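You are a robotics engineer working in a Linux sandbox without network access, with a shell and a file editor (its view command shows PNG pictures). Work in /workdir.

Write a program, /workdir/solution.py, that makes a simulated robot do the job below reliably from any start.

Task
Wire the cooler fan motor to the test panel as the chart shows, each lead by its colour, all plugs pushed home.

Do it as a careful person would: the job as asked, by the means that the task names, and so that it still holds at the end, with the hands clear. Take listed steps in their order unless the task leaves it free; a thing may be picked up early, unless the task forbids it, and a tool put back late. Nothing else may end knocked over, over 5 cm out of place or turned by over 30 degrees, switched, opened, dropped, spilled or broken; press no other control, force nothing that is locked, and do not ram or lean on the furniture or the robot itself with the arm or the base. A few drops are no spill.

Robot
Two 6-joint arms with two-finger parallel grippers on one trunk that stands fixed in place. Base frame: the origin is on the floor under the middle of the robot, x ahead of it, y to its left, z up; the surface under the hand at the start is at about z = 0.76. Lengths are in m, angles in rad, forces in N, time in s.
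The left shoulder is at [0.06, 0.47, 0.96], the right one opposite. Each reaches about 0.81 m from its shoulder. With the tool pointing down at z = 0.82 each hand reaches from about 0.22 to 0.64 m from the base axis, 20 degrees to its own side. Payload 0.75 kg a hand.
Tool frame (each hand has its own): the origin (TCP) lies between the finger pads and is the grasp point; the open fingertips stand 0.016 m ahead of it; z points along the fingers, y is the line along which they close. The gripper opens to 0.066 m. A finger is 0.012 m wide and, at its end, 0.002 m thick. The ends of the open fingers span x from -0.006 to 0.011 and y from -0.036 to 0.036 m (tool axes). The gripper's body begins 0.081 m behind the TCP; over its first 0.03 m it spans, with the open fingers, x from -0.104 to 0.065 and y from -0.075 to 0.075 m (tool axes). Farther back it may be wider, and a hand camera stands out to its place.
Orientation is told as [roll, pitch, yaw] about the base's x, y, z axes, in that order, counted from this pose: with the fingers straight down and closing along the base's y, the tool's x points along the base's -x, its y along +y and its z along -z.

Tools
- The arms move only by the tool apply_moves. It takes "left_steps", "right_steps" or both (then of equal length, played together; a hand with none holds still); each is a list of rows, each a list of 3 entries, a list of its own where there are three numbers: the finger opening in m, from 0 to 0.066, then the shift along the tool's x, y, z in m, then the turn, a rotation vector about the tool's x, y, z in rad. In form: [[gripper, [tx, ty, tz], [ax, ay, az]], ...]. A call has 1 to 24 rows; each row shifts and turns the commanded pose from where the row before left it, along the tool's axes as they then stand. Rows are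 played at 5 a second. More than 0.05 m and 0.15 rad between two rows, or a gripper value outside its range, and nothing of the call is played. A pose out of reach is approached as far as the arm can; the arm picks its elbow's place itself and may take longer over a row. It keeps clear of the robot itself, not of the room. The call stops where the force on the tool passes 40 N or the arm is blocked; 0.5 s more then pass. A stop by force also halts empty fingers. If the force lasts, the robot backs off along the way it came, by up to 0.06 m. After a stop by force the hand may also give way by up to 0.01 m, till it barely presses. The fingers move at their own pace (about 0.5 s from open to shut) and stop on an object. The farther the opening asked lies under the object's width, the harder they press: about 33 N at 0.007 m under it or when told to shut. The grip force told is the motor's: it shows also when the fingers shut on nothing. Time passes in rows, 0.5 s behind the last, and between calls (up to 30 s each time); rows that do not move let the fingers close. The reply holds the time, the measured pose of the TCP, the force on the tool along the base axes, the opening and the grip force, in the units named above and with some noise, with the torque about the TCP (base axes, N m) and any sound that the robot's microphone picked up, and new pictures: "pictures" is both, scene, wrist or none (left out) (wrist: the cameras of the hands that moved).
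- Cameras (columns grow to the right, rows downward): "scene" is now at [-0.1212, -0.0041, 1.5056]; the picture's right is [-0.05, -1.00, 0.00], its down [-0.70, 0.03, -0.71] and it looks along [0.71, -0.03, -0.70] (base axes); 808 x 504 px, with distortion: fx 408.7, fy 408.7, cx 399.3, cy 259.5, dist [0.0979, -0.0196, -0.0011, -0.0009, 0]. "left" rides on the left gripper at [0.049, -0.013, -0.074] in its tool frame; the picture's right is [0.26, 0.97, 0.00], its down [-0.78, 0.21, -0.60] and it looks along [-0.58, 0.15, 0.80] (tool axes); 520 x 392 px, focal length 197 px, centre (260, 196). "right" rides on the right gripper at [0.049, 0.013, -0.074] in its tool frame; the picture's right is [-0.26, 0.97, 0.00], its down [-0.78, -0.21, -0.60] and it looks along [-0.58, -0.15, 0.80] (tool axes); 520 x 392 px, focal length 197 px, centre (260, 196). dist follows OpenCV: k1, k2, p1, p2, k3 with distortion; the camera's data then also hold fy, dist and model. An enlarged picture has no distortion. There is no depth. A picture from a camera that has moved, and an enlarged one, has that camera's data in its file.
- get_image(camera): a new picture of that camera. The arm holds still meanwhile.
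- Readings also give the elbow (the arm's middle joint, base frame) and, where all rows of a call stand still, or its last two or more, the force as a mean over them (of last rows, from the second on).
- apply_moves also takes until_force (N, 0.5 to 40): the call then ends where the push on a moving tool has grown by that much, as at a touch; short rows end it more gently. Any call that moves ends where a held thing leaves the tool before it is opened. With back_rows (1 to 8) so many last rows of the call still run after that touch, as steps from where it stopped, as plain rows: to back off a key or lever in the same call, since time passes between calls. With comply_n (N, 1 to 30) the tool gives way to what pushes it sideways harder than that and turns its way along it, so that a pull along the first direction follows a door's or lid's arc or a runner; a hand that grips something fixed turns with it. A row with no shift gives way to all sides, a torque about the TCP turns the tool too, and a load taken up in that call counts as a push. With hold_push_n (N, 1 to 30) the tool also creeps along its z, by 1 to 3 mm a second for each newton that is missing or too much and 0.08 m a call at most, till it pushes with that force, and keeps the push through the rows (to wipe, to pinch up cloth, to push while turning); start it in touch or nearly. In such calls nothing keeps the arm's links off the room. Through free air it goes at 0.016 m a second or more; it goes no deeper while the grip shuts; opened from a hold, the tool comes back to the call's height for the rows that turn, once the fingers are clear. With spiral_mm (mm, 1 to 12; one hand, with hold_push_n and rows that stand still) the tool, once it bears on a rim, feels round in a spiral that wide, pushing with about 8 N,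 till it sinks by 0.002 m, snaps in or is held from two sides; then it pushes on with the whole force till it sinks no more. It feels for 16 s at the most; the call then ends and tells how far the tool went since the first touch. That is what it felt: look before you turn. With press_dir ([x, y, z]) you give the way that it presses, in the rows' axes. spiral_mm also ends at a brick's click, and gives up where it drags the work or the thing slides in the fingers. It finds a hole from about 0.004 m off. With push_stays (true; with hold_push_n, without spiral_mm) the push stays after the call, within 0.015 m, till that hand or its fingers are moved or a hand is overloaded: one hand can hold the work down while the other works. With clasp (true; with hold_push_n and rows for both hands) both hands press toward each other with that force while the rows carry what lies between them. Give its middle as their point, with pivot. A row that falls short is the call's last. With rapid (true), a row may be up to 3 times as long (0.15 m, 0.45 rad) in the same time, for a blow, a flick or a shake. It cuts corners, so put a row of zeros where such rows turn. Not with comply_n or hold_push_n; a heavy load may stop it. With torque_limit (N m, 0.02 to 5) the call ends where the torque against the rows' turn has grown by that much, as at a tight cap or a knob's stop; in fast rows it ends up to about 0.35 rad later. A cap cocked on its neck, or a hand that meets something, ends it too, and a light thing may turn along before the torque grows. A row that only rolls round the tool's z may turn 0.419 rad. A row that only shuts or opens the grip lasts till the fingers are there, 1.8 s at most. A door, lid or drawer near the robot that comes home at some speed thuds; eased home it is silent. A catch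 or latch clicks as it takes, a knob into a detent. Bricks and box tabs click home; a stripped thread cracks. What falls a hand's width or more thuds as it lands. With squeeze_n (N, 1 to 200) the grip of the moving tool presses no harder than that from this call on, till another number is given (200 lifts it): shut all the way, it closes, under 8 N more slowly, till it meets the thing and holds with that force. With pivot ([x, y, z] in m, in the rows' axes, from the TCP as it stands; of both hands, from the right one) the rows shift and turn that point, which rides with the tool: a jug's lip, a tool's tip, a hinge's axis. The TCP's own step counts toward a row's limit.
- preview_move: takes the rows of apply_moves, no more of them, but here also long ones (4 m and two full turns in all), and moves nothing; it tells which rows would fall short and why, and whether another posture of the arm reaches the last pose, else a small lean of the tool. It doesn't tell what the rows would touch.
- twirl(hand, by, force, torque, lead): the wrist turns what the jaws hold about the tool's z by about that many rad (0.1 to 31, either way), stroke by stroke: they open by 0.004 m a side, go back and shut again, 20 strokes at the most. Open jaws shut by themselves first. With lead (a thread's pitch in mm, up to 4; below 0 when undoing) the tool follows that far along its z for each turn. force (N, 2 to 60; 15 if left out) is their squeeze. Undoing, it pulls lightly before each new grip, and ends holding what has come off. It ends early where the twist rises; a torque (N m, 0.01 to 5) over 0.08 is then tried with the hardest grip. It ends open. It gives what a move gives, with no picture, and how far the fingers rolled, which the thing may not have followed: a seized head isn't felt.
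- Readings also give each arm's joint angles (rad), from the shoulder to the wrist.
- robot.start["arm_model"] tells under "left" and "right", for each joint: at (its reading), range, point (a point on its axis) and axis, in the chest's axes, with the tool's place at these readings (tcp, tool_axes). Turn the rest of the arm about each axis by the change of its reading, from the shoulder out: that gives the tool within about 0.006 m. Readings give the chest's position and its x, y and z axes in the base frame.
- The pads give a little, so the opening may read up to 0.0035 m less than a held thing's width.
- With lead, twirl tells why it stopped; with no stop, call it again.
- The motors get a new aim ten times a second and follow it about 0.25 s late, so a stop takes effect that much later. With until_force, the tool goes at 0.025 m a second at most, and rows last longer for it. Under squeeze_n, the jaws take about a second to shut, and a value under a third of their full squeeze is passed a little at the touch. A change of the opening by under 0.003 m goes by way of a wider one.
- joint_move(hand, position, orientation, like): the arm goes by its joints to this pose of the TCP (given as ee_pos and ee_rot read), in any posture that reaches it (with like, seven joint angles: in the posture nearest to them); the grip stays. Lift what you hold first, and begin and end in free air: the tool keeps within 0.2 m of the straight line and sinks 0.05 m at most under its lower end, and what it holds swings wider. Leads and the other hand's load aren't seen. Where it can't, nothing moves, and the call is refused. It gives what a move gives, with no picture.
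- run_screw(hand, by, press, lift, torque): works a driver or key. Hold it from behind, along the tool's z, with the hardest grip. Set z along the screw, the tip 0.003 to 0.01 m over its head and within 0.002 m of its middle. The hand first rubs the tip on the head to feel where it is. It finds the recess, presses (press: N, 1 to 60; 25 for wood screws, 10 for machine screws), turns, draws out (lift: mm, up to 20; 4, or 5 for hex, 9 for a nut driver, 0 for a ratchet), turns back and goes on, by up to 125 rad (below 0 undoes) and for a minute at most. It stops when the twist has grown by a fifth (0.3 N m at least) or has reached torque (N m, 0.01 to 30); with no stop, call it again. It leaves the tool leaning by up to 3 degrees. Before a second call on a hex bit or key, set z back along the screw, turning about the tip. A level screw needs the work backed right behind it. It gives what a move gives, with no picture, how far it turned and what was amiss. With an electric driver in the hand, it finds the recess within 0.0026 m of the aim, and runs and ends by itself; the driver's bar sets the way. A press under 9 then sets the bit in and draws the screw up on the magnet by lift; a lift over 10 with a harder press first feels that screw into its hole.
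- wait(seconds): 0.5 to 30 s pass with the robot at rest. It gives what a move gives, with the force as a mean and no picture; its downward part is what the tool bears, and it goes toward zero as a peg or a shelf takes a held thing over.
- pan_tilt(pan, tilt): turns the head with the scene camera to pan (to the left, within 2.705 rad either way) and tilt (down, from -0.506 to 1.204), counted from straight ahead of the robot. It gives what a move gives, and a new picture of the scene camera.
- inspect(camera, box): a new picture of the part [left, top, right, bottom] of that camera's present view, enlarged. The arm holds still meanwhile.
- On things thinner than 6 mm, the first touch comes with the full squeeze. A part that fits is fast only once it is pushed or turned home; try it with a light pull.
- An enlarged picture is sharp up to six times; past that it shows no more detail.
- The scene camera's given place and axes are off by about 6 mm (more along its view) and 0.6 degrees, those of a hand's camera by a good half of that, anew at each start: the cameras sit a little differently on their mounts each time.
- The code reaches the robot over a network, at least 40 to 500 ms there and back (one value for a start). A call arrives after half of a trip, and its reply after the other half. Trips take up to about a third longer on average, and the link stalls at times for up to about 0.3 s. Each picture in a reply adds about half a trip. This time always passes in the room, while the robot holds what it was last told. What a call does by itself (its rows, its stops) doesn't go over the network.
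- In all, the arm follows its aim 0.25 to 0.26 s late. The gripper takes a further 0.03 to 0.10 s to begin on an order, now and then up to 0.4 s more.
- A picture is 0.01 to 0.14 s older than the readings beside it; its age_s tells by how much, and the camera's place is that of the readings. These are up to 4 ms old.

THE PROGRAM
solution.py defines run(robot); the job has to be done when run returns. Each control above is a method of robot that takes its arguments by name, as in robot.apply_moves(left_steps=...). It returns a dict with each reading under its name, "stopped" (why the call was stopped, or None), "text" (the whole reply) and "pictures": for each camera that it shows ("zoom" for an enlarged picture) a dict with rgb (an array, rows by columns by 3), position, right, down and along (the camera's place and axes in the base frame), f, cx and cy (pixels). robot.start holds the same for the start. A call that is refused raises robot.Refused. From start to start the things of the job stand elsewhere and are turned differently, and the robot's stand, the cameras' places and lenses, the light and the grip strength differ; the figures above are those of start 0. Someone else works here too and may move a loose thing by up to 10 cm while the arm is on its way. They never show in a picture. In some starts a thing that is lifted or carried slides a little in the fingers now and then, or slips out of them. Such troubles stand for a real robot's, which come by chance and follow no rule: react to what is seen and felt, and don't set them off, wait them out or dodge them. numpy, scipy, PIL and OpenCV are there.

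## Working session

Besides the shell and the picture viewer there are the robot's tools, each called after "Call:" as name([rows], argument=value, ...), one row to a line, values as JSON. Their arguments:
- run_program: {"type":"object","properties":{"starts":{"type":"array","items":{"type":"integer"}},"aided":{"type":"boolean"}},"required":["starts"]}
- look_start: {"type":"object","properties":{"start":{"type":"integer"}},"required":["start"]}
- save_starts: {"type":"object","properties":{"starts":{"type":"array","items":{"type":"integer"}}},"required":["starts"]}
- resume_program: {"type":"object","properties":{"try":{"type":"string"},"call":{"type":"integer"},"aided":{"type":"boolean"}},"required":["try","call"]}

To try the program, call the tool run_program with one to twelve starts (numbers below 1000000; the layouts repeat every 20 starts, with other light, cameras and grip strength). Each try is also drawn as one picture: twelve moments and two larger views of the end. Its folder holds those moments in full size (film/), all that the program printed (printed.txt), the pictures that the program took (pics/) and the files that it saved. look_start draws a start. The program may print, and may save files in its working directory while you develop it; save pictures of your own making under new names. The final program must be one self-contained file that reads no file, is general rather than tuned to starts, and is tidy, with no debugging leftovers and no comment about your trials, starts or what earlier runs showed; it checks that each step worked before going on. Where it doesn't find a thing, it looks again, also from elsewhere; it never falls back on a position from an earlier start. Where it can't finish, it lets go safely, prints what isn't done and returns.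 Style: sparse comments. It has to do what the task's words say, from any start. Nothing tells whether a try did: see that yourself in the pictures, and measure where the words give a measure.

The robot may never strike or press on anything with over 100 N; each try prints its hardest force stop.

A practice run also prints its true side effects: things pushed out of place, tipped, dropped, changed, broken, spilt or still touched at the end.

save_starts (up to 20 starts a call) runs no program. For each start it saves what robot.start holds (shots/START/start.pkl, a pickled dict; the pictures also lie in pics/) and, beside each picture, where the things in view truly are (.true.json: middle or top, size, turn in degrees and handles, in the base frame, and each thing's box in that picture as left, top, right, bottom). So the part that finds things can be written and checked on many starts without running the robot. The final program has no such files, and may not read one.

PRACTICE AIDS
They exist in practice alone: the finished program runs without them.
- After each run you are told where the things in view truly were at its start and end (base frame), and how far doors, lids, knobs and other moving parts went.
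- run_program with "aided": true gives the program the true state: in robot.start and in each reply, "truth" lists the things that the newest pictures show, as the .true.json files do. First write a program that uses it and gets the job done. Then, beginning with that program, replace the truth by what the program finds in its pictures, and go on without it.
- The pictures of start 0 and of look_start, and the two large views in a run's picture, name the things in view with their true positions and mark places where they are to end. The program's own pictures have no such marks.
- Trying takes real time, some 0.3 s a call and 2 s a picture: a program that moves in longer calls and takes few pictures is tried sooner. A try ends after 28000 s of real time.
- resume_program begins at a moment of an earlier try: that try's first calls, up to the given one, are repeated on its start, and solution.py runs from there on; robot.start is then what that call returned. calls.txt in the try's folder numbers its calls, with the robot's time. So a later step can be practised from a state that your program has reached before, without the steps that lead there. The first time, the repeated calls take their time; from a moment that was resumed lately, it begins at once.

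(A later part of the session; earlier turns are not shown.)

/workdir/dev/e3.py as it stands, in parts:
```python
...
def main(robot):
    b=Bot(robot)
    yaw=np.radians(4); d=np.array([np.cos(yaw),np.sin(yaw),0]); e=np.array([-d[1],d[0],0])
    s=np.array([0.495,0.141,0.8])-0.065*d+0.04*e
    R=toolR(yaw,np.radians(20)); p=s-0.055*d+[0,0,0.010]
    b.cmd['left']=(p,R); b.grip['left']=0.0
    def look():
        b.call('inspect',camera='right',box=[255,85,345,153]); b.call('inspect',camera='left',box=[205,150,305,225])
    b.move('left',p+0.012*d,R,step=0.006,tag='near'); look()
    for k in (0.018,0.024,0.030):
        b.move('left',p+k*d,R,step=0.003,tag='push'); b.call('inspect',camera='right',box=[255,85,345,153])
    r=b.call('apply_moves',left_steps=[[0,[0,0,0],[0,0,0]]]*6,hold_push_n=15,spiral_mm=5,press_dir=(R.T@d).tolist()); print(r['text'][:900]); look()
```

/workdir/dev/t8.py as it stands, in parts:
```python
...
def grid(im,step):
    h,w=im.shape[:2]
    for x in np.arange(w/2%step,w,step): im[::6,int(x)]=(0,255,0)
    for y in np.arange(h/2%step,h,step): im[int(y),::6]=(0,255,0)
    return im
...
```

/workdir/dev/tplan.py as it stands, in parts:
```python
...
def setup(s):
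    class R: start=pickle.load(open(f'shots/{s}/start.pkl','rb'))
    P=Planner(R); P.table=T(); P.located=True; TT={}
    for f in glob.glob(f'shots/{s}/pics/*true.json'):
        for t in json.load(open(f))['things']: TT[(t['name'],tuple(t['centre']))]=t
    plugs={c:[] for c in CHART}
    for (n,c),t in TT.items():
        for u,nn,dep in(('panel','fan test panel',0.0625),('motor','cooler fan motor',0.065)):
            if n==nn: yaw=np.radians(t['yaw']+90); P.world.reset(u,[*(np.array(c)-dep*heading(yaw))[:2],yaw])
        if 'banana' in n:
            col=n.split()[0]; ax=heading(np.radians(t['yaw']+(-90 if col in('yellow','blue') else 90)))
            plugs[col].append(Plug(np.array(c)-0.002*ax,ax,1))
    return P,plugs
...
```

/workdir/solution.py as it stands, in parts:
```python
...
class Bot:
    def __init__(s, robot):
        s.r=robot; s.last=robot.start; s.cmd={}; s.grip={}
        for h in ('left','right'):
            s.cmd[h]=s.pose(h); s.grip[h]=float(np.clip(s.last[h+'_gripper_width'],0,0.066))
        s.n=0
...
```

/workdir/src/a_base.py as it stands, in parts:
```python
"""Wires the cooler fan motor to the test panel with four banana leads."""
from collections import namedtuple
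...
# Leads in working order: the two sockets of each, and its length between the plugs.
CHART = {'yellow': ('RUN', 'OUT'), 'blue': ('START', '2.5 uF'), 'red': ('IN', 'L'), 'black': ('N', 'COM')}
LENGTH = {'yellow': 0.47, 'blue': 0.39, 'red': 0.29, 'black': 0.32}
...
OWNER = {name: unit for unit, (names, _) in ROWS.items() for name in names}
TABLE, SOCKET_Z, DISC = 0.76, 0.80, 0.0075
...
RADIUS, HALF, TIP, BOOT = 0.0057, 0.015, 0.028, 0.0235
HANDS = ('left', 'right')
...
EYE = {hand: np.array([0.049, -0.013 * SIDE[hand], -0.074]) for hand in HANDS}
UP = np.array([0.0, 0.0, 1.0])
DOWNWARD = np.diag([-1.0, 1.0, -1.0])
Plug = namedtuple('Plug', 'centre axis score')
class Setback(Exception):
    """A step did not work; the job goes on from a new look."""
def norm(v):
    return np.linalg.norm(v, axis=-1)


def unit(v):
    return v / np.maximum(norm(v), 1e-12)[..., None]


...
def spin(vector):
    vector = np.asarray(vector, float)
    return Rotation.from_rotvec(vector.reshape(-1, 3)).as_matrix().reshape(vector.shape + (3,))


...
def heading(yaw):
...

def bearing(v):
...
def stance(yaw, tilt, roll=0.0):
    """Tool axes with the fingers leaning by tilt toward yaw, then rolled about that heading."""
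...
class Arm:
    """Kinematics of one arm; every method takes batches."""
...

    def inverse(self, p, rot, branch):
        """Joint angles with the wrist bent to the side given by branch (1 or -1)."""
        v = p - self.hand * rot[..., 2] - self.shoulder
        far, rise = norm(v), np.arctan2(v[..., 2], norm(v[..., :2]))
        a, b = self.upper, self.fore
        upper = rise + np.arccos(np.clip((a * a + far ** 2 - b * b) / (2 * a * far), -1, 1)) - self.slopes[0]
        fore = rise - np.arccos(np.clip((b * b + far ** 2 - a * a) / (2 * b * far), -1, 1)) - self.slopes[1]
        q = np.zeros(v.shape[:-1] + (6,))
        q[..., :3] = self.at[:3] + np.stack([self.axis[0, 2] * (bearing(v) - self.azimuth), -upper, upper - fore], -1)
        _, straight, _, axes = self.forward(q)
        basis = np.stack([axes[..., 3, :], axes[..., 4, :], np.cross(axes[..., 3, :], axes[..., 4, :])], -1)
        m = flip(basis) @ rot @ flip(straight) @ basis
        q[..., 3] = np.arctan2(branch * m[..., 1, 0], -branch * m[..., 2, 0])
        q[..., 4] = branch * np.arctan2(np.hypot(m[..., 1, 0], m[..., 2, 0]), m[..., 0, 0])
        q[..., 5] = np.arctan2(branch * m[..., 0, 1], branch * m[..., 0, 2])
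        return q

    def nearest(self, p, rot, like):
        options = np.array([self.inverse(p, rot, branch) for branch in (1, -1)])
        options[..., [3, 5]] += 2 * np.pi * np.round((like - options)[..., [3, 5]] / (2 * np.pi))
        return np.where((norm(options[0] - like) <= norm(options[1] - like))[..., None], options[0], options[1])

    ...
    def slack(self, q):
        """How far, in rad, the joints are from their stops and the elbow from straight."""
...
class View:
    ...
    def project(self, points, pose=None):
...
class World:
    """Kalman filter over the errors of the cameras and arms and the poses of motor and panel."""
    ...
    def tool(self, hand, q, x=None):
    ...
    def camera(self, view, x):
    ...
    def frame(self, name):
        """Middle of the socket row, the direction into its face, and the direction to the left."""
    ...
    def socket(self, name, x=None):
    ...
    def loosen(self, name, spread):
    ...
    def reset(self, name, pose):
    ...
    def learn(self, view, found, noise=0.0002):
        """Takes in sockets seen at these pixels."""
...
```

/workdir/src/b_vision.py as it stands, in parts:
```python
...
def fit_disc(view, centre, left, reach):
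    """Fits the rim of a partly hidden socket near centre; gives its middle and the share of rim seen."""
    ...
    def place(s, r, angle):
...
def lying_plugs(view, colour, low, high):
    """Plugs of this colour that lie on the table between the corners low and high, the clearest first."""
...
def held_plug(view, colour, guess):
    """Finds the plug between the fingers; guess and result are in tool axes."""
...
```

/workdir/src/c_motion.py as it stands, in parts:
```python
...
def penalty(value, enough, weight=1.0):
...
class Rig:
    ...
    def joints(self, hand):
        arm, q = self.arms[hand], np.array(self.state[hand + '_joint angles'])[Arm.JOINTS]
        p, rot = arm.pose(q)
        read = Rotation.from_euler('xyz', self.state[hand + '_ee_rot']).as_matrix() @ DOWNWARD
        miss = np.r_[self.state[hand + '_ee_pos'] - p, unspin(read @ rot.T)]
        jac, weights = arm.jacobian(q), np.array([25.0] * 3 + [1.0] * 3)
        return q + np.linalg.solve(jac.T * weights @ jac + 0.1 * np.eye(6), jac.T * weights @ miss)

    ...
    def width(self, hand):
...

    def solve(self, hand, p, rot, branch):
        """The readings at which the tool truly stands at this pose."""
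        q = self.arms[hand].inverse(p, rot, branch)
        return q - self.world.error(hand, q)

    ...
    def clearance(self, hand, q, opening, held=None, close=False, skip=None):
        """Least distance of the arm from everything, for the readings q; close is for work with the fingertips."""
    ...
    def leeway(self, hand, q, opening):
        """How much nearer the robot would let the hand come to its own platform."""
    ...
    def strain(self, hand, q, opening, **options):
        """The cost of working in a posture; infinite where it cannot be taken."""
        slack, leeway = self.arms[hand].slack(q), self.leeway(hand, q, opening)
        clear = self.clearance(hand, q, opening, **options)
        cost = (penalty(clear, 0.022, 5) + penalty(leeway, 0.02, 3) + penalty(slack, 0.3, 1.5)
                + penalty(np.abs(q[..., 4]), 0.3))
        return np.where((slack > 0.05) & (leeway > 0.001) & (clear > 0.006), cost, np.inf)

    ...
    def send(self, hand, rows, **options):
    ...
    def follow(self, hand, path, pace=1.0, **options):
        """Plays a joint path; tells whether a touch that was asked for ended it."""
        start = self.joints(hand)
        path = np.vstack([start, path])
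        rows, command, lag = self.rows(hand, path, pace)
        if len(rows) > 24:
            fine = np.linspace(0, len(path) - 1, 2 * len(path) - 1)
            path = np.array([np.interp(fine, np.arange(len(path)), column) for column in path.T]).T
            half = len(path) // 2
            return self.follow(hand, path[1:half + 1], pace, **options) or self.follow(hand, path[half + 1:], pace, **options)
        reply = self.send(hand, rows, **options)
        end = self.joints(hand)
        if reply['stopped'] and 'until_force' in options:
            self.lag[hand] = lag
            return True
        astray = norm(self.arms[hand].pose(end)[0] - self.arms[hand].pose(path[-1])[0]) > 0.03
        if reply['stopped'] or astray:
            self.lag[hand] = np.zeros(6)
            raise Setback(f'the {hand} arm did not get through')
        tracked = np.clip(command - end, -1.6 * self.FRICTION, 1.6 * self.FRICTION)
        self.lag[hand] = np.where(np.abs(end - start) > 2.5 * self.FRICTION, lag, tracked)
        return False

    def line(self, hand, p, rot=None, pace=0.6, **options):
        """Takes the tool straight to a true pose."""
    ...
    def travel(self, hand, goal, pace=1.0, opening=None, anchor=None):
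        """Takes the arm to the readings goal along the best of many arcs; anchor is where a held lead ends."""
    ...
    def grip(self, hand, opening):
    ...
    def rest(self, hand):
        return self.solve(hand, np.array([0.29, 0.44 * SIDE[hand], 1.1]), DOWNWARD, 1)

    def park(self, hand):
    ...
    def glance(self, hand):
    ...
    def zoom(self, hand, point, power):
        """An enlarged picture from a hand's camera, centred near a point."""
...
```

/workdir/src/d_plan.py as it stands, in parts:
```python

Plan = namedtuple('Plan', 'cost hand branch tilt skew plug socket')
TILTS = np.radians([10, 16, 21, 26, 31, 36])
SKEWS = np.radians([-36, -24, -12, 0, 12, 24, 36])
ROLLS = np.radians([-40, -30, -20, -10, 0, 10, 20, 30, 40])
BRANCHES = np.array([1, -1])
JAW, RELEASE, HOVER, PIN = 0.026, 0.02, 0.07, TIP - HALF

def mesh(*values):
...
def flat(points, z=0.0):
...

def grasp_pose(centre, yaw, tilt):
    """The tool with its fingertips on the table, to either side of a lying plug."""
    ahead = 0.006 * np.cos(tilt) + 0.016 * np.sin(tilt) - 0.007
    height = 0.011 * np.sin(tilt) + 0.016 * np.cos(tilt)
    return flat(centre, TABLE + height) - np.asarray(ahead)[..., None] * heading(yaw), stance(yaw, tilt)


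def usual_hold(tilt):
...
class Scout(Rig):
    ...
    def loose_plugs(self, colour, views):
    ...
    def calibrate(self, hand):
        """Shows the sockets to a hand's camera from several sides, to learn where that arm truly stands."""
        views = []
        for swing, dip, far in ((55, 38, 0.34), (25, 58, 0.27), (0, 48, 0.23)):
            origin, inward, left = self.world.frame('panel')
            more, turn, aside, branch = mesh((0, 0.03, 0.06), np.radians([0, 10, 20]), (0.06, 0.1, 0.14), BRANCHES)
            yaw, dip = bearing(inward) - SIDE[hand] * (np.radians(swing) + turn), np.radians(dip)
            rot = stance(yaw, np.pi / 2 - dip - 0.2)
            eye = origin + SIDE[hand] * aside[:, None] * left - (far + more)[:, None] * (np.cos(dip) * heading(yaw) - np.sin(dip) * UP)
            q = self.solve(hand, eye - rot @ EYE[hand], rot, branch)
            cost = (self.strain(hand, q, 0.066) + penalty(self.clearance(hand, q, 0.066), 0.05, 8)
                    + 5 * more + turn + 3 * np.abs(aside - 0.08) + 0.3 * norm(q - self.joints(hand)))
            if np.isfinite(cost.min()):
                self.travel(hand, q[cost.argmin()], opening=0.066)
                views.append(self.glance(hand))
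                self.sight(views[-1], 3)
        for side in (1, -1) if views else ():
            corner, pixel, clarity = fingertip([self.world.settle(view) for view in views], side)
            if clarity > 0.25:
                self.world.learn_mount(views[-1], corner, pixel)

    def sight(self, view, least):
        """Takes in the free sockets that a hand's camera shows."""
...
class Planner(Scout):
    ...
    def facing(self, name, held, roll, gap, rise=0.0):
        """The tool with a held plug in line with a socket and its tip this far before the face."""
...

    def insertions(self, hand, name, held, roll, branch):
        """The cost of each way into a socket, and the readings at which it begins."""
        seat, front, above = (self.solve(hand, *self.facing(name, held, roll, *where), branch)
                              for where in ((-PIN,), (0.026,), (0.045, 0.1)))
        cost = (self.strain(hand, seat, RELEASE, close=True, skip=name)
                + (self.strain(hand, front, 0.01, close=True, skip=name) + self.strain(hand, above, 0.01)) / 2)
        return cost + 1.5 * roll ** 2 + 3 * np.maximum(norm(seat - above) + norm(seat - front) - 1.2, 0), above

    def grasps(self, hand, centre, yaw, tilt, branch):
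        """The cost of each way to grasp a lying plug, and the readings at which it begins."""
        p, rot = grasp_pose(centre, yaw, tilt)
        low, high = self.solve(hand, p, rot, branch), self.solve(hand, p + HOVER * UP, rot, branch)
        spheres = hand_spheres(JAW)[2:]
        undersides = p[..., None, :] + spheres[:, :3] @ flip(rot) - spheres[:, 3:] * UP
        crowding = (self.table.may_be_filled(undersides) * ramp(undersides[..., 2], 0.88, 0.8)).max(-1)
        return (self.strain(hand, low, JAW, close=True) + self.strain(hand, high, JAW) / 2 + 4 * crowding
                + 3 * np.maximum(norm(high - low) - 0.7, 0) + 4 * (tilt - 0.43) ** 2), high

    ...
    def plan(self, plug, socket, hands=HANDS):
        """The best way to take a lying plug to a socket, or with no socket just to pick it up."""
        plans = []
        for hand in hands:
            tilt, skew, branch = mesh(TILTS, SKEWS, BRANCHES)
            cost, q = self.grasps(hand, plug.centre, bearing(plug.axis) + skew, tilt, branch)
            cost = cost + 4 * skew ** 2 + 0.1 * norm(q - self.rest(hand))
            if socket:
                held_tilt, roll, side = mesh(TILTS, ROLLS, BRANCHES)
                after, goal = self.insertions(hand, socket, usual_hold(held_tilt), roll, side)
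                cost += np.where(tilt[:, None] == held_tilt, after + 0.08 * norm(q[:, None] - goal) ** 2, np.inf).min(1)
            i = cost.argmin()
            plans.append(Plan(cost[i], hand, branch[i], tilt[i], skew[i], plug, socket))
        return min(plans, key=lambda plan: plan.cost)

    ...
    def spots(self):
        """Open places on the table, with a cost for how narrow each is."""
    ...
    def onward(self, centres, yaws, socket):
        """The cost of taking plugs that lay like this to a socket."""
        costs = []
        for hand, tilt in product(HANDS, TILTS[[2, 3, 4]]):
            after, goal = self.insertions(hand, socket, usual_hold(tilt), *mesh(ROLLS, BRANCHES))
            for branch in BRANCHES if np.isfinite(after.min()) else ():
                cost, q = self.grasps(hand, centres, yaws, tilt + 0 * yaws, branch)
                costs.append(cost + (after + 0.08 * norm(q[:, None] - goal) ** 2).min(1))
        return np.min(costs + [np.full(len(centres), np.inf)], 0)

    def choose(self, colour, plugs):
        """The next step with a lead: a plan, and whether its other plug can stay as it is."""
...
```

```bash
cd /workdir; cat > src/e_job.py <<'E'


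class Job(Planner):
    """Picks the plugs up and pushes them home."""

    def spot(self, hand, colour, plug, reach):
        """Finds a lying plug again with the hand's camera."""
        view = self.zoom(hand, plug.centre, 1.6)
        found = [other for other in lying_plugs(view, colour, plug.centre - reach, plug.centre + reach)
                 if other.score > 0.55 and other.axis @ plug.axis > 0.85]
        if not found:
            raise Setback(f'the {colour} plug is not where it was seen')
        return min(found, key=lambda other: norm(other.centre - plug.centre) - 0.04 * other.score)

    def touch_down(self, hand, p, rot):
        """Lowers the tool until it meets the table, which is expected at p."""
        for _ in range(3):
            before = self.tool(hand)[0][2]
            touched = self.line(hand, p - 0.012 * UP, rot, until_force=6)
            height = self.tool(hand)[0][2]
            if touched and (height < p[2] + 0.002 or before - height < 0.002):
                break
        return height - p[2]

    def examine(self, hand, colour):
        """Measures how the plug sits between the fingers."""
        (p, rot), held = self.tool(hand), self.held[hand]
        view = self.zoom(hand, p + rot @ (held.centre + 0.012 * held.axis), 2.4)
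        fit = held_plug(view, colour, held)
        if fit.score > 0.5:
            self.held[hand] = held = fit
        proud = HALF + (held.centre - [-0.006, 0, 0.016]) @ held.axis
        if not 0.001 < proud < 0.025 or not 0.05 < held.axis[2] < 0.75:
            raise Setback(f'the {colour} plug sits badly in the fingers')
        return view

    def pick(self, colour, plan):
        hand, plug = plan.hand, plan.plug

        def pose(rise):
            p, rot = grasp_pose(plug.centre, bearing(plug.axis) + plan.skew, plan.tilt)
            return p + rise * UP, rot

        self.travel(hand, self.solve(hand, *pose(HOVER), plan.branch), opening=JAW)
        plug = self.spot(hand, colour, plug, 0.025)
        self.line(hand, *pose(0.024))
        plug = self.spot(hand, colour, plug, 0.012)
        if norm(self.tool(hand)[0] - pose(0.024)[0]) > 0.003:
            self.line(hand, *pose(0.016))
        if self.touch_down(hand, *pose(0)) > 0.008:
            raise Setback('the fingers came down on something')
        self.grip(hand, 0.0)
        if not 0.0075 < self.width(hand) < 0.0118:
            raise Setback(f'the fingers did not close on the {colour} plug alone')
        self.held[hand] = usual_hold(plan.tilt)
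        self.line(hand, *pose(HOVER))
        self.examine(hand, colour)

    def dangle(self, hand, point, later):
        """Takes the held plug to where its wire hangs down from this point."""
        held = self.held[hand]
        yaw, tilt, branch = mesh(np.radians(np.arange(-180, 180, 15)), np.radians(np.arange(10, 95, 12)), BRANCHES)
        rot = stance(yaw, tilt)
        q = self.solve(hand, point - rot @ (held.centre - 0.04 * held.axis), rot, branch)
        cost = self.strain(hand, q, 0.01) + 0.4 * norm(q - self.joints(hand)) ** 2 + 0.2 * norm(q - later) ** 2
        if np.isfinite(cost.min()):
            self.travel(hand, q[cost.argmin()], pace=0.6)

    def hang(self, colour, plan, plugs):
        """Peels the whole lead off the table and lowers its free plug onto an open place."""
        hand, length, mouth = plan.hand, LENGTH[colour], self.mouth(plan.socket)
        last = CHART[colour][1 - CHART[colour].index(plan.socket)]
        centres, cost = self.spots()
        away = flat(centres - mouth)
        cost += self.onward(centres, bearing(away), last) + penalty(norm(away), 0.15, 12) + penalty(length - norm(away), 0.13, 30)
        spot = centres[cost.argmin()]
        other = next((plug.centre for plug in plugs if plug is not plan.plug), plan.plug.centre)
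        loop = (plan.plug.centre + other) / 2 - 0.25 * length * plan.plug.axis
        later = self.approach(hand, plan.socket)[1]
        for point, height in ((loop, 0.55 * length), (other, length + 0.1), (spot, length + 0.1), (spot, length + 0.03)):
            self.dangle(hand, flat(point, TABLE + height), later)

    def lay(self, hand, colour):
        """Puts the held plug down where it can be taken to its socket."""
        held, free = self.held[hand], [name for name in CHART[colour] if name not in self.seated]
        anchor, here = self.anchor(colour), self.tool(hand)[0]
        centres, cost = self.spots()
        cost += 5 * norm(centres - here)
        if anchor is not None:
            cost += penalty(LENGTH[colour] - norm(centres - anchor), 0.13, 30)
        index, yaw, branch = mesh(np.argsort(cost)[:120], np.radians(np.arange(-150, 151, 30)), BRANCHES)
        tilt = np.clip(np.arcsin(held.axis[2]), 0.1, 0.7)
        own, q = self.grasps(hand, centres[index], yaw, tilt + 0 * yaw, branch)
        cost = cost[index] + own + 0.2 * norm(q - self.joints(hand)) ** 2
        few = np.argsort(cost)[:500]
        i = few[np.argmin(cost[few] + np.minimum(self.onward(centres[index[few]], yaw[few], free[0]), 20))]
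        if np.isfinite(cost[i]):
            self.travel(hand, q[i], anchor=anchor)
            self.touch_down(hand, *grasp_pose(centres[index[i]], yaw[i], tilt))
        self.let_go(hand)

    def let_go(self, hand, opening=JAW):
        self.grip(hand, opening)
        p, rot = self.tool(hand)
        self.line(hand, p - 0.03 * rot[:, 2] + 0.025 * UP)

    def anchor(self, colour):
        return next((self.mouth(name) for name in CHART[colour] if name in self.seated), None)

    def approach(self, hand, name):
        """The roll with which to enter a socket, and the readings for a look at it from above."""
        roll, branch = mesh(ROLLS, BRANCHES)
        cost, q = self.insertions(hand, name, self.held[hand], roll, branch)
        i = np.argmin(cost + 0.08 * norm(q - self.joints(hand)) ** 2)
        if not np.isfinite(cost[i]):
            raise Setback(f'the plug cannot be brought to {name} as it is held')
        return roll[i], q[i]

    def aim(self, hand, colour, name, roll, gap, reach):
        """Holds the plug just before a socket and measures both; tells whether the socket was seen."""
        p, rot = self.facing(name, self.held[hand], roll, gap)
        self.line(hand, p - 0.25 * EYE[hand][1] * rot[:, 1] * (gap + 0.01) / 0.03, rot)
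        view = self.examine(hand, colour)
        centre, share = fit_disc(view, self.world.socket(name), self.world.frame(name)[2], reach)
        if share > 0.25:
            self.world.learn(view, {name: view.project(centre)}, 0.0004)
        return share > 0.25

    def push(self, hand, name, roll):
        """Pushes the plug in from just before the socket; tells whether it snapped home."""
        held = self.held[hand]
        for _ in range(2):
            p, rot = self.facing(name, held, roll, 0.004)
            self.line(hand, p, rot, pace=0.3)
            if norm(np.cross(self.tool(hand)[0] - p, self.world.frame(name)[1])) < 0.0015:
                break
        still = [[0.0, [0, 0, 0], [0, 0, 0]]] * 6
        reply = self.send(hand, still, hold_push_n=15, spiral_mm=4, press_dir=held.axis.tolist())
        self.lag[hand] = np.zeros(6)
        return 'snap' in str(reply.get('heard'))

    def back_off(self, hand, distance):
        p, rot = self.tool(hand)
        self.line(hand, p - distance * rot @ self.held[hand].axis, pace=0.3)

    def insert(self, hand, colour, name):
        roll, q = self.approach(hand, name)
        self.travel(hand, q, pace=0.8, anchor=self.anchor(colour))
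        self.world.loosen(OWNER[name], [0.001, 0.001, 0.005])
        if not any(OWNER[seen] == OWNER[name] for seen in self.sight(self.glance(hand), 1)):
            raise Setback(f'{name} is not where it was seen')
        for _ in range(3):
            seen = [self.aim(hand, colour, name, roll, gap, reach) for gap, reach in ((0.026, 0.007), (0.012, 0.004))]
            if not any(seen):
                break
            home = self.push(hand, name, roll)
            self.world.loosen(OWNER[name], [0.001, 0.001, 0.01])
            if home:
                self.seated.add(name)
                self.let_go(hand, RELEASE)
                return
            self.back_off(hand, 0.03)
        raise Setback(f'the {colour} plug did not go into {name}')

    def advance(self, colour):
        """Does the next thing that this lead needs."""
        plugs = self.loose_plugs(colour, self.views)
        if not plugs:
            raise Setback(f'no loose {colour} plug is to be seen')
        plan, stays = self.choose(colour, plugs)
        if not np.isfinite(plan.cost):
            raise Setback(f'no hand can get at the {colour} plug')
        self.pick(colour, plan)
        if plan.socket is None:
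            self.lay(plan.hand, colour)
            return
        if not stays:
            self.hang(colour, plan, plugs)
        self.insert(plan.hand, colour, plan.socket)

    def recover(self, colour):
        for hand in HANDS:
            try:
                if self.held[hand]:
                    self.lay(hand, colour)
                elif self.tool(hand)[0][2] < 0.83:
                    self.let_go(hand)
            except Setback as trouble:
                print(trouble)

    def work(self):
        self.look()
        for hand in HANDS:
            self.calibrate(hand)
            self.park(hand)
        failures = dict.fromkeys(CHART, 0)
        while True:
            self.look()
            todo = [colour for colour, names in CHART.items() if not self.seated.issuperset(names) and failures[colour] < 3]
            if not todo:
                return
            try:
                self.advance(todo[0])
            except Setback as trouble:
                print(trouble)
                failures[todo[0]] += 1
                self.recover(todo[0])


def run(robot):
    job = Job(robot)
    job.work()
    for colour, names in CHART.items():
        for name in names:
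            if name not in job.seated:
                print(f'Not done: the {colour} lead is not plugged into {name}.')
E
sed -i "s/'red': ('IN', 'L'), 'black': ('N', 'COM')}/'black': ('N', 'COM'), 'red': ('IN', 'L')}/" src/a_base.py
cat > dev/tail.py <<'E'


import pickle, traceback, time as _time
np.set_printoptions(precision=4, suppress=True, linewidth=200)
TRACE = []
def _short(v):
    if isinstance(v, Plug): return 'Plug(%s,%s,%.2f)' % (np.round(np.asarray(v.centre) * 1e3, 1), np.round(v.axis, 2), v.score)
    if isinstance(v, Plan): return 'Plan(%.1f %s b%d t%.0f s%.0f %s %s)' % (v.cost, v.hand, v.branch, np.degrees(v.tilt), np.degrees(v.skew), _short(v.plug), v.socket)
    if isinstance(v, View): return 'view'
    if isinstance(v, dict): return '{%s}' % ','.join(map(str, v))
    if isinstance(v, (list, tuple)): return '(%s)' % ', '.join(map(_short, v))
    if isinstance(v, np.ndarray): return 'R' if v.shape == (3, 3) else str(v) if v.size < 7 else 'arr'
    if isinstance(v, float): return '%.4f' % v
    return str(v)
class Recorder:
    def __init__(s, robot):
        s.robot, s.log, s.start, s.Refused = robot, [], robot.start, robot.Refused
    def __getattr__(s, name):
        def call(**k):
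            try: r = getattr(s.robot, name)(**k)
            except s.Refused as e:
                s.log.append((name, k, str(e))); raise
            s.log.append((name, k, dict(r, pictures={c: dict(p, rgb=cv2.imencode('.png', p['rgb'])[1]) for c, p in r.get('pictures', {}).items()})))
            if r.get('stopped') or r.get('heard') or 'as far as the arm' in r['text']:
                TRACE.append('%4d   ! %s %s %s' % (len(s.log), str(r.get('stopped'))[:110], r.get('heard'), 'SHORT' if 'as far as the arm' in r['text'] else ''))
            return r
        return call
REC = [None]
def _traced(owner, name, enter=False):
    f = owner[name] if isinstance(owner, dict) else getattr(owner, name)
    def g(*a, **k):
        args = a if isinstance(owner, dict) else a[1:]
        if enter: TRACE.append('%4d > %s %s' % (len(REC[0].log), name, _short(args)))
        try: r = f(*a, **k)
        except Setback as e:
            TRACE.append('%4d   %s SETBACK %s' % (len(REC[0].log), name, e)); raise
        if not enter: TRACE.append('%4d   %s %s -> %s' % (len(REC[0].log), name, _short(args), _short(r)))
        return r
    if isinstance(owner, dict): owner[name] = g
    else: setattr(owner, name, g)
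for _n in ('look', 'calibrate', 'pick', 'hang', 'lay', 'insert', 'recover', 'dangle', 'reseat', 'unplug', 'search', 'drag'):
    if hasattr(Job, _n): _traced(Job, _n, True)
for _n in ('locate', 'loose_plugs', 'choose', 'spot', 'touch_down', 'sight', 'approach', 'push', 'depth'):
    if hasattr(Job, _n): _traced(Job, _n)
for _n in ('held_plug', 'fit_disc', 'fingertip'): _traced(globals(), _n)
_run = run
def run(robot):
    REC[0] = rec = Recorder(robot)
    try: _run(rec)
    except Exception: print(traceback.format_exc()[-900:])
    finally:
        if not getattr(robot, 'replay', False):
            pickle.dump((rec.start, rec.log), open('log.pkl', 'wb')); open('trace.txt', 'w').write('\n'.join(TRACE) + '\n')
E
cat > dev/build.sh <<'E'
#!/bin/sh
cd /workdir
if [ "$1" = final ]; then cat src/[a-e]_*.py > solution.py; else cat src/[a-e]_*.py dev/tail.py > solution.py; fi
python3 -m py_compile solution.py && wc -l solution.py
E
chmod +x dev/build.sh; dev/build.sh
cat > dev/fake.py <<'E'
"""Kinematic stand-in with perfect perception, to shake out errors in the motion logic."""
import sys,pickle,time,json,glob; import numpy as np
exec(open('solution.py').read())
class Fake:
    replay=True
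    class Refused(Exception): pass
    def __init__(s,n):
        s.start=pickle.load(open(f'shots/{n}/start.pkl','rb')); s.arms={h:Arm(s.start,h) for h in HANDS}
        s.q={h:s.arms[h].at.copy() for h in HANDS}; s.w={h:0.066 for h in HANDS}; s.t=0; s.path=[]
    def reply(s,stopped=None,**k):
        r=dict(stopped=stopped,text='',pictures={},**k)
        for h in HANDS:
            p,R=s.arms[h].pose(s.q[h]); r[h+'_ee_pos']=p; r[h+'_ee_rot']=Rotation.from_matrix(R@DOWNWARD).as_euler('xyz'); r[h+'_joint angles']=np.insert(s.q[h],2,0); r[h+'_gripper_width']=s.w[h]
        return r
    def apply_moves(s,**k):
        for h in HANDS:
            rows=k.get(h+'_steps',[]); assert len(rows)<=24
            for g,t,a in rows:
                assert norm(np.array(t))<=0.05 and norm(np.array(a))<=0.15
                p,R=s.arms[h].pose(s.q[h]); p=p+R@t; R=R@spin(a); s.q[h]=s.arms[h].nearest(p,R,s.q[h]); s.w[h]=max(g,0.0101); s.t+=0.2; s.path.append((h,s.q[h],s.w[h]))
                if 'until_force' in k and p[2]<0.779: return s.reply('touch')
        s.t+=0.8
        return s.reply(heard='snap' if 'hold_push_n' in k else None)
n=int(sys.argv[1]); F=Fake(n); TT={}
for f in glob.glob(f'shots/{n}/pics/*true.json'):
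    for t in json.load(open(f))['things']: TT[(t['name'],tuple(t['centre']))]=t
PL={c:[] for c in CHART}; POSE={}
for (nm,c),t in TT.items():
    for u,nn,dep in(('panel','fan test panel',0.0625),('motor','cooler fan motor',0.065)):
        if nm==nn: yaw=np.radians(t['yaw']+90); POSE[u]=[*(np.array(c)-dep*heading(yaw))[:2],yaw]
    if 'banana' in nm:
        col=nm.split()[0]; ax=heading(np.radians(t['yaw']+(-90 if col in('yellow','blue') else 90))); PL[col].append(Plug(np.array(c)-0.002*ax,ax,1))
class T(TableMap):
    def __init__(s,job):
        xs, ys = (np.arange(a, b, s.CELL) for a, b in zip(s.LOW, s.HIGH)); s.grid = np.stack(np.meshgrid(xs, ys, TABLE + 0.002, indexing='ij'), -1)[:, :, 0]
        s.bare=(s.grid[...,0]>max(0.21,POSE['panel'][0]-0.17)); s.leads={'red':~np.ones_like(s.bare)}
    def may_be_filled(s,p): return np.zeros(p.shape[:-1],bool)
def look(s):
    for h in HANDS: s.park(h)
    for u in POSE: s.world.reset(u,POSE[u])
    s.located=True; s.table=T(s); J[0]=s
J=[None]
Job.look=look; Job.glance=lambda s,h:None; Job.sight=lambda s,v,l:{k:0 for k in OWNER}; fingertip=lambda v,s:(0,0,0); World.settle=lambda s,v:v
Job.loose_plugs=lambda s,c,v:list(PL[c])
def spot(s,h,c,p,r):
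    PL[c]=[x for x in PL[c] if x is not p]; return p
Job.spot=spot; Job.examine=lambda s,h,c:None
def aim(s,hand,colour,name,roll,gap,reach): s.line(hand,*s.facing(name,s.held[hand],roll,gap)); return True
Job.aim=aim
_d=Job.dangle; _h=Job.hang; LAST=[0]
def dangle(s,h,p,l): LAST[0]=p; _d(s,h,p,l); TRACE.append('      q %s'%s.joints(h))
def hang(s,c,plan,plugs): _h(s,c,plan,plugs); PL[c]=[Plug(flat(LAST[0],0.7657),unit(flat(LAST[0]-s.mouth(plan.socket))),1)]
Job.dangle=dangle; Job.hang=hang; Rig.FRICTION=Rig.FRICTION*0.01
t=time.time(); run(F)
if len(sys.argv)>2: print('\n'.join(x for x in TRACE if any(k in x for k in('choose','dangle',' q ','approach','SETB'))))
j=J[0]; j.seated=set(); C=np.array([(j.clearance(h,q,w,close=True),j.leeway(h,q,w),j.arms[h].slack(q),abs(q[4])) for h,q,w in F.path])
print(n,'sim %.0f s cpu %.0f'%(F.t,time.time()-t),'calls',len(REC[0].log),'min clear,leeway,slack,q5',C.min(0),C.argmin(0),len(C))
E
python3 dev/fake.py 0 v
```

```text
1376 solution.py
  10   choose (yellow, (Plug([346. 145. 766.],[-0.02 -1.    0.  ],1.00), Plug([390. 145. 766.],[-0.02 -1.    0.  ],1.00))) -> (Plan(1.8 left b1 t31 s12 Plug([346. 145. 766.],[-0.02 -1.    0.  ],1.00) OUT), True)
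  15   approach (left, OUT) -> (-0.6981, [ 1.1712  0.7693  1.1153  2.5537 -0.5119 -1.3465])
  24   choose (yellow, (Plug([390. 145. 766.],[-0.02 -1.    0.  ],1.00))) -> (Plan(4.5 left b1 t26 s36 Plug([390. 145. 766.],[-0.02 -1.    0.  ],1.00) RUN), True)
  29   approach (left, RUN) -> (0.0000, [ 0.9861  0.1655  1.9414 -0.5215  0.8703  1.3632])
  37   choose (blue, (Plug([441.7 311.9 766. ],[-0.37 -0.93  0.  ],1.00), Plug([482.7 295.9 766. ],[-0.37 -0.93  0.  ],1.00))) -> (Plan(1.0 left b1 t26 s0 Plug([441.7 311.9 766. ],[-0.37 -0.93  0.  ],1.00) START), True)
  42   approach (left, START) -> (-0.1745, [ 0.9947  0.1866  1.9226  2.6557 -0.7174 -1.7184])
  52   choose (blue, (Plug([482.7 295.9 766. ],[-0.37 -0.93  0.  ],1.00))) -> (Plan(1.4 left b1 t31 s0 Plug([482.7 295.9 766. ],[-0.37 -0.93  0.  ],1.00) 2.5 uF), True)
  57   approach (left, 2.5 uF) -> (-0.5236, [ 1.1601  0.6916  1.1949  2.6044 -0.6526 -1.4862])
  68   choose (black, (Plug([ 540.7 -302.   766. ],[0.14 0.99 0.  ],1.00), Plug([ 583.7 -308.   766. ],[0.14 0.99 0.  ],1.00))) -> (Plan(1.0 right b1 t26 s0 Plug([ 583.7 -308.   766. ],[0.14 0.99 0.  ],1.00) N), False)
  73   approach (right, N) -> (0.0000, [ 1.1097  0.594   1.2555 -0.4475  1.1141  1.2554])
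  73 > dangle (right, [ 0.5511 -0.3842  0.936 ], [ 1.1097  0.594   1.2555 -0.4475  1.1141  1.2554])
      q [ 0.1725  0.537   1.2077  0.1037  1.256  -0.6386]
  74 > dangle (right, [ 0.5407 -0.302   1.18  ], [ 1.1097  0.594   1.2555 -0.4475  1.1141  1.2554])
      q [ 0.355   0.1682  1.0745 -0.0753  1.1001  0.0982]
  75 > dangle (right, [ 0.35 -0.19  1.18], [ 1.1097  0.594   1.2555 -0.4475  1.1141  1.2554])
      q [ 0.8246 -0.0567  1.2887 -0.1705  1.3418  0.2904]
  76 > dangle (right, [ 0.35 -0.19  1.11], [ 1.1097  0.594   1.2555 -0.4475  1.1141  1.2554])
      q [ 0.8182  0.0434  1.3649 -0.2012  1.4071  0.5557]
  77   approach (right, N) -> (0.0000, [ 1.1097  0.594   1.2555 -0.4475  1.1141  1.2554])
  85   choose (black, (Plug([ 350.  -190.   765.7],[-0.3  -0.95  0.  ],1.00))) -> (Plan(0.8 right b1 t21 s0 Plug([ 350.  -190.   765.7],[-0.3  -0.95  0.  ],1.00) COM), True)
  91   approach (right, COM) -> (0.3491, [ 1.1313  0.7305  1.0295 -0.1986  0.9148  1.2099])
 100   choose (red, (Plug([ 337.8 -330.   766. ],[0.1  0.99 0.  ],1.00), Plug([ 381.8 -334.   766. ],[0.1  0.99 0.  ],1.00))) -> (Plan(0.7 right b1 t31 s0 Plug([ 337.8 -330.   766. ],[0.1  0.99 0.  ],1.00) L), True)
 105   approach (right, L) -> (0.0000, [ 0.8519  0.056   2.1234  2.4965 -0.6862 -1.8574])
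 113   choose (red, (Plug([ 381.8 -334.   766. ],[0.1  0.99 0.  ],1.00))) -> (Plan(0.8 right b1 t31 s0 Plug([ 381.8 -334.   766. ],[0.1  0.99 0.  ],1.00) IN), True)
 118   approach (right, IN) -> (0.0000, [ 0.9315  0.1475  1.999   2.503  -0.7522 -1.807 ])
0 sim 306 s cpu 16 calls 127 min clear,leeway,slack,q5 [0.0071 0.0739 0.2267 0.009 ] [267 867 209 887] 1052
```

```bash
cd /workdir; python3 - <<'E'
import re
def sub(p,pairs):
    s=open(p).read()
    for a,b in pairs:
        assert a in s,(p,a)
        s=s.replace(a,b)
    open(p,'w').write(s)
sub('src/a_base.py',[("def inverse(self, p, rot, branch):","def inverse(self, p, rot, branch=1):")])
sub('src/c_motion.py',[("def solve(self, hand, p, rot, branch):","def solve(self, hand, p, rot):"),("inverse(p, rot, branch)","inverse(p, rot)"),("DOWNWARD, 1)","DOWNWARD)"),
("+ penalty(np.abs(q[..., 4]), 0.3))","+ penalty(np.abs(q[..., 4]), 0.4, 3))")])
sub('src/d_plan.py',[("cost hand branch tilt","cost hand tilt"),("BRANCHES = np.array([1, -1])\n",""),
("more, turn, aside, branch = mesh((0, 0.03, 0.06), np.radians([0, 10, 20]), (0.06, 0.1, 0.14), BRANCHES)","more, turn, aside = mesh((0, 0.03, 0.06), np.radians([0, 10, 20]), (0.06, 0.1, 0.14))"),
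("rot, branch)","rot)"),("held, roll, branch):","held, roll):"),("*where), branch)","*where))"),("yaw, tilt, branch):","yaw, tilt):"),
("tilt, skew, branch = mesh(TILTS, SKEWS, BRANCHES)","tilt, skew = mesh(TILTS, SKEWS)"),("+ skew, tilt, branch)","+ skew, tilt)"),
("held_tilt, roll, side = mesh(TILTS, ROLLS, BRANCHES)","held_tilt, roll = mesh(TILTS, ROLLS)"),("roll, side)","roll)"),("hand, branch[i], ","hand, "),
("*mesh(ROLLS, BRANCHES))","ROLLS)"),("for branch in BRANCHES if np.isfinite(after.min()) else ():","if np.isfinite(after.min()):"),("tilt + 0 * yaws, branch)","tilt + 0 * yaws)"),
("0.08 * norm(q[:, None] - goal) ** 2","0.04 * norm(q[:, None] - goal) ** 2")])
sub('src/e_job.py',[(", plan.branch)",")"),("yaw, tilt, branch = mesh(np.radians(np.arange(-180, 180, 15)), np.radians(np.arange(10, 95, 12)), BRANCHES)","yaw, tilt = mesh(np.radians(np.arange(-180, 180, 15)), np.radians(np.arange(10, 95, 12)))"),
("rot, branch)","rot)"),("index, yaw, branch = mesh(np.argsort(cost)[:120], np.radians(np.arange(-150, 151, 30)), BRANCHES)","index, yaw = mesh(np.argsort(cost)[:120], np.radians(np.arange(-150, 151, 30)))"),
("tilt + 0 * yaw, branch)","tilt + 0 * yaw)"),("        roll, branch = mesh(ROLLS, BRANCHES)\n",""),("self.held[hand], roll, branch)","self.held[hand], ROLLS)"),("return roll[i], q[i]","return ROLLS[i], q[i]"),
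("cost + 0.08 * norm(q - self.joints(hand)) ** 2","cost + 0.04 * norm(q - self.joints(hand)) ** 2")])
sub('dev/tail.py',[("%s b%d t%.0f","%s t%.0f"),("v.hand, v.branch,","v.hand,")])
E
grep -n branch src/[c-e]*; dev/build.sh; python3 dev/fake.py 0 v | cut -c1-230 | sed 's/choose.*->/choose/' ; for i in 1 2 3 4 7 9 10 14 16; do echo $i; done | xargs -P2 -n1 python3 dev/fake.py
```

```text
1374 solution.py
  10   choose (Plan(6.3 left t26 s36 Plug([390. 145. 766.],[-0.02 -1.    0.  ],1.00) OUT), True)
  15   approach (left, OUT) -> (-0.5236, [ 1.1592  0.8633  0.8502 -0.3246  0.8118  1.4488])
  24   choose (Plan(0.5 left t16 s0 Plug([346. 145. 766.],[-0.02 -1.    0.  ],1.00) RUN), True)
  29   approach (left, RUN) -> (0.0000, [ 0.9074  0.1995  1.8481 -0.2829  0.9545  1.1247])
  38   choose (Plan(0.7 left t21 s0 Plug([441.7 311.9 766. ],[-0.37 -0.93  0.  ],1.00) START), True)
  43   approach (left, START) -> (0.0000, [ 0.998   0.2799  1.7479 -0.3901  0.9681  1.2667])
  52   choose (Plan(1.3 left t26 s0 Plug([482.7 295.9 766. ],[-0.37 -0.93  0.  ],1.00) 2.5 uF), True)
  57   approach (left, 2.5 uF) -> (-0.3491, [ 1.1512  0.7988  0.9238 -0.353   0.9558  1.386 ])
  67   choose (Plan(0.6 right t26 s0 Plug([ 583.7 -308.   766. ],[0.14 0.99 0.  ],1.00) N), False)
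  72   approach (right, N) -> (0.0000, [ 1.1097  0.594   1.2555 -0.4475  1.1141  1.2554])
  72 > dangle (right, [ 0.5511 -0.3842  0.936 ], [ 1.1097  0.594   1.2555 -0.4475  1.1141  1.2554])
      q [ 0.1725  0.537   1.2077  0.1037  1.256  -0.6386]
  73 > dangle (right, [ 0.5407 -0.302   1.18  ], [ 1.1097  0.594   1.2555 -0.4475  1.1141  1.2554])
      q [ 0.355   0.1682  1.0745 -0.0753  1.1001  0.0982]
  74 > dangle (right, [ 0.35 -0.19  1.18], [ 1.1097  0.594   1.2555 -0.4475  1.1141  1.2554])
      q [ 0.8246 -0.0567  1.2887 -0.1705  1.3418  0.2904]
  75 > dangle (right, [ 0.35 -0.19  1.11], [ 1.1097  0.594   1.2555 -0.4475  1.1141  1.2554])
      q [ 0.8182  0.0434  1.3649 -0.2012  1.4071  0.5557]
  76   approach (right, N) -> (0.0000, [ 1.1097  0.594   1.2555 -0.4475  1.1141  1.2554])
  84   choose (Plan(0.7 right t21 s0 Plug([ 350.  -190.   765.7],[-0.3  -0.95  0.  ],1.00) COM), True)
  90   approach (right, COM) -> (0.3491, [ 1.1313  0.7305  1.0295 -0.1986  0.9148  1.2099])
  99   choose (Plan(0.7 right t26 s0 Plug([ 337.8 -330.   766. ],[0.1  0.99 0.  ],1.00) L), True)
 104   approach (right, L) -> (0.0000, [ 0.8157  0.0724  2.0692 -0.4869  0.7336  1.1191])
 113   choose (Plan(0.7 right t26 s0 Plug([ 381.8 -334.   766. ],[0.1  0.99 0.  ],1.00) IN), True)
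 118   approach (right, IN) -> (0.0000, [ 0.8961  0.162   1.9466 -0.4914  0.7949  1.1839])
0 sim 302 s cpu 16 calls 127 min clear,leeway,slack,q5 [0.0071 0.076  0.1454 0.2072] [154 851 201 155] 1036
2 sim 305 s cpu 16 calls 125 min clear,leeway,slack,q5 [0.023  0.013  0.2835 0.3618] [ 750 1025  327  152] 1057
1 sim 310 s cpu 17 calls 127 min clear,leeway,slack,q5 [0.0212 0.0183 0.2044 0.3654] [769 808 335 322] 1074
4 sim 306 s cpu 13 calls 127 min clear,leeway,slack,q5 [0.0286 0.1341 0.1317 0.3161] [476 774 333 320] 1056
3 sim 311 s cpu 14 calls 127 min clear,leeway,slack,q5 [0.0189 0.0075 0.1737 0.337 ] [ 278 1044 1009  405] 1078
7 sim 310 s cpu 15 calls 128 min clear,leeway,slack,q5 [0.0112 0.0706 0.0926 0.4044] [160 730 693 331] 1068
9 sim 311 s cpu 15 calls 124 min clear,leeway,slack,q5 [0.0076 0.0101 0.1111 0.0595] [283 814 680 284] 1089
10 sim 312 s cpu 17 calls 128 min clear,leeway,slack,q5 [0.0166 0.0173 0.211  0.4585] [287 166 233 948] 1081
14 sim 312 s cpu 18 calls 125 min clear,leeway,slack,q5 [0.0209 0.0135 0.303  0.3411] [784 159 785 283] 1091
16 sim 318 s cpu 14 calls 129 min clear,leeway,slack,q5 [0.0113 0.0186 0.1155 0.3762] [167 732 166 968] 1104
```

Call:
run_program(starts=[12,2,0], aided=true)

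```text
start 12: the program ran to its end; ended at 999 s after 483 calls; force stops 5, the hardest at 40 N; side effects: none; picture: runs/009_start12/film.png
truly, at the start (base frame, m): red test lead middle [0.364, -0.352, 0.763]; red banana plug middle [0.32, -0.265, 0.766], turned 12.0 degrees; red banana plug middle [0.363, -0.255, 0.766], turned 12.0 degrees; yellow test lead middle [0.341, 0.46, 0.762]; yellow banana plug middle [0.376, 0.323, 0.766], turned 23.0 degrees; yellow banana plug middle [0.416, 0.34, 0.766], turned 23.0 degrees; blue test lead middle [0.53, 0.47, 0.762]; blue banana plug middle [0.497, 0.353, 0.766], turned -6.0 degrees; blue banana plug middle [0.541, 0.349, 0.766], turned -6.0 degrees; black test lead middle [0.493, -0.353, 0.763]; black banana plug middle [0.527, -0.253, 0.766], turned -32.0 degrees; black banana plug middle [0.565, -0.275, 0.766], turned -32.0 degrees; wiring chart middle [0.532, -0.057, 0.926], turned -95.0 degrees; fan test panel middle [0.513, -0.055, 0.797], turned -95.0 degrees; cooler fan motor middle [0.508, 0.198, 0.843], turned -89.0 degrees; binding thread reel middle [0.605, -0.38, 0.785], turned 90.0 degrees
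truly, at the end (base frame, m): red test lead middle [0.338, -0.143, 0.784]; red banana plug middle [0.43, -0.13, 0.802], turned -52.0 degrees; red banana plug middle [0.429, -0.172, 0.802], turned 86.0 degrees; yellow test lead middle [0.294, 0.143, 0.758]; yellow banana plug middle [0.43, 0.236, 0.802], turned -99.0 degrees; yellow banana plug middle [0.335, -0.032, 0.768], turned -162.0 degrees; blue test lead middle [0.475, 0.295, 0.801]; blue banana plug middle [0.43, 0.196, 0.802], turned 49.0 degrees; blue banana plug middle [0.537, 0.446, 0.771], turned 101.0 degrees; black test lead middle [0.335, 0.073, 0.775]; black banana plug middle [0.442, 0.038, 0.802], turned 39.0 degrees; black banana plug middle [0.389, 0.156, 0.767], turned -133.0 degrees; oil can middle [0.6, -0.51, 0.853], turned 90.0 degrees; cooler fan motor middle [0.508, 0.198, 0.843], turned -89.0 degrees; binding thread reel middle [0.605, -0.38, 0.785], turned 90.0 degrees
the left arm did not get through
the yellow plug did not go into OUT
the fingers did not close on the yellow plug alone
the left arm did not get through
the blue plug sits badly in the fingers
the left arm did not get through
the left arm did not get through
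the right arm did not get through
the left arm did not get through
COM is not where it was seen
the red plug did not go into L
Not done: the yellow lead is not plugged into OUT.
Not done: the blue lead is not plugged into 2.5 uF.
Not done: the black lead is not plugged into COM.

start 2: the program ran to its end; ended at 31 s after 16 calls; force stops 0; side effects: none; picture: runs/009_start2/film.png
truly, at the start (base frame, m): red test lead middle [0.25, -0.328, 0.763]; red banana plug middle [0.247, -0.231, 0.766], turned -13.0 degrees; red banana plug middle [0.29, -0.24, 0.766], turned -13.0 degrees; yellow test lead middle [0.249, 0.434, 0.762]; yellow banana plug middle [0.243, 0.293, 0.766], turned 6.0 degrees; yellow banana plug middle [0.286, 0.298, 0.766], turned 6.0 degrees; blue test lead middle [0.401, 0.42, 0.762]; blue banana plug middle [0.411, 0.299, 0.766], turned 14.0 degrees; blue banana plug middle [0.453, 0.31, 0.766], turned 14.0 degrees; black test lead middle [0.453, -0.386, 0.763]; black banana plug middle [0.387, -0.303, 0.766], turned 26.0 degrees; black banana plug middle [0.426, -0.284, 0.766], turned 26.0 degrees; wiring chart middle [0.41, -0.084, 0.926], turned -90.0 degrees; cooler fan motor middle [0.376, 0.146, 0.843], turned -88.0 degrees; fan test panel middle [0.391, -0.084, 0.797], turned -90.0 degrees; green motor cover middle [0.575, 0.125, 0.778], turned 90.0 degrees
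truly, at the end (base frame, m): red test lead middle [0.25, -0.328, 0.763]; red banana plug middle [0.247, -0.231, 0.766], turned -13.0 degrees; red banana plug middle [0.29, -0.24, 0.766], turned -13.0 degrees; yellow test lead middle [0.249, 0.434, 0.762]; yellow banana plug middle [0.243, 0.293, 0.766], turned 6.0 degrees; yellow banana plug middle [0.286, 0.298, 0.766], turned 6.0 degrees; blue test lead middle [0.401, 0.42, 0.762]; blue banana plug middle [0.411, 0.299, 0.766], turned 14.0 degrees; blue banana plug middle [0.453, 0.31, 0.766], turned 14.0 degrees; black test lead middle [0.453, -0.386, 0.763]; black banana plug middle [0.387, -0.303, 0.766], turned 26.0 degrees; black banana plug middle [0.426, -0.284, 0.766], turned 26.0 degrees; wiring chart middle [0.41, -0.084, 0.926], turned -90.0 degrees; fan test panel middle [0.391, -0.084, 0.797], turned -90.0 degrees; binding thread reel middle [0.505, -0.38, 0.785], turned 90.0 degrees; oil can middle [0.501, -0.512, 0.853], turned 90.0 degrees
Traceback (most recent call last):
  File "solution.py", line 1370, in run
    try: _run(rec)
         ~~~~^^^^^
  File "solution.py", line 1317, in run
    job.work()
    ~~~~~~~~^^
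  File "solution.py", line 1299, in work
    self.calibrate(hand)
    ~~~~~~~~~~~~~~^^^^^^
  File "solution.py", line 1355, in g
    try: r = f(*a, **k)
             ~^^^^^^^^^
  File "solution.py", line 996, in calibrate
    self.travel(hand, q[cost.argmin()], opening=0.066)
    ~~~~~~~~~~~^^^^^^^^^^^^^^^^^^^^^^^^^^^^^^^^^^^^^^^
  File "solution.py", line 859, in travel
    self.follow(hand, path[1:], pace)
    ~~~~~~~~~~~^^^^^^^^^^^^^^^^^^^^^^
  File "solution.py", line 797, in follow
    raise Setback(f'the {hand} arm did not get through')
<run_path>.Setback: the right arm did not get through

start 0: the program ran to its end; ended at 764 s after 332 calls; force stops 4, the hardest at 40 N; side effects: tr yellow lead a on the floor; tr yellow lead b on the floor; picture: runs/009_start0/film.png
truly, at the start (base frame, m): red test lead middle [0.353, -0.424, 0.763]; red banana plug middle [0.338, -0.328, 0.766], turned -6.0 degrees; red banana plug middle [0.382, -0.332, 0.766], turned -6.0 degrees; yellow test lead middle [0.369, 0.282, 0.762]; yellow banana plug middle [0.346, 0.143, 0.766], turned -1.0 degrees; yellow banana plug middle [0.39, 0.143, 0.766], turned -1.0 degrees; blue test lead middle [0.505, 0.413, 0.762]; blue banana plug middle [0.441, 0.31, 0.766], turned -22.0 degrees; blue banana plug middle [0.482, 0.294, 0.766], turned -22.0 degrees; black test lead middle [0.55, -0.406, 0.763]; black banana plug middle [0.541, -0.3, 0.766], turned -8.0 degrees; black banana plug middle [0.584, -0.306, 0.766], turned -8.0 degrees; cooler fan motor middle [0.495, 0.141, 0.843], turned -86.0 degrees; wiring chart middle [0.535, -0.118, 0.926], turned -89.0 degrees; fan test panel middle [0.515, -0.118, 0.797], turned -89.0 degrees; green motor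 cover middle [0.675, 0.075, 0.778], turned 90.0 degrees
truly, at the end (base frame, m): red test lead middle [0.358, -0.164, 0.783]; red banana plug middle [0.44, -0.204, 0.802], turned -65.0 degrees; red banana plug middle [0.447, -0.163, 0.802], turned -57.0 degrees; yellow test lead middle [0.266, 0.322, 0.004]; blue test lead middle [0.355, 0.023, 0.78]; blue banana plug middle [0.422, 0.134, 0.802], turned -135.0 degrees; blue banana plug middle [0.462, -0.08, 0.802], turned -101.0 degrees; black test lead middle [0.333, -0.006, 0.773]; black banana plug middle [0.433, 0.007, 0.769], turned -151.0 degrees; black banana plug middle [0.394, 0.071, 0.769], turned -78.0 degrees; oil can middle [0.6, -0.56, 0.853], turned 90.0 degrees; binding thread reel middle [0.605, -0.43, 0.785], turned 90.0 degrees
the left arm did not get through
the left arm did not get through
the yellow plug is not where it was seen
no loose yellow plug is to be seen
the left arm did not get through
the right arm did not get through
the black plug did not go into N
the black plug did not go into N
Not done: the yellow lead is not plugged into RUN.
Not done: the yellow lead is not plugged into OUT.
Not done: the black lead is not plugged into N.
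Not done: the black lead is not plugged into COM.
```

```bash
cd /workdir; cut -c1-200 runs/009_start2/trace.txt; cut -c1-190 runs/009_start0/trace.txt | head -70
```

```text
cut: runs/009_start2/trace.txt: No such file or directory
cut: runs/009_start0/trace.txt: No such file or directory
```

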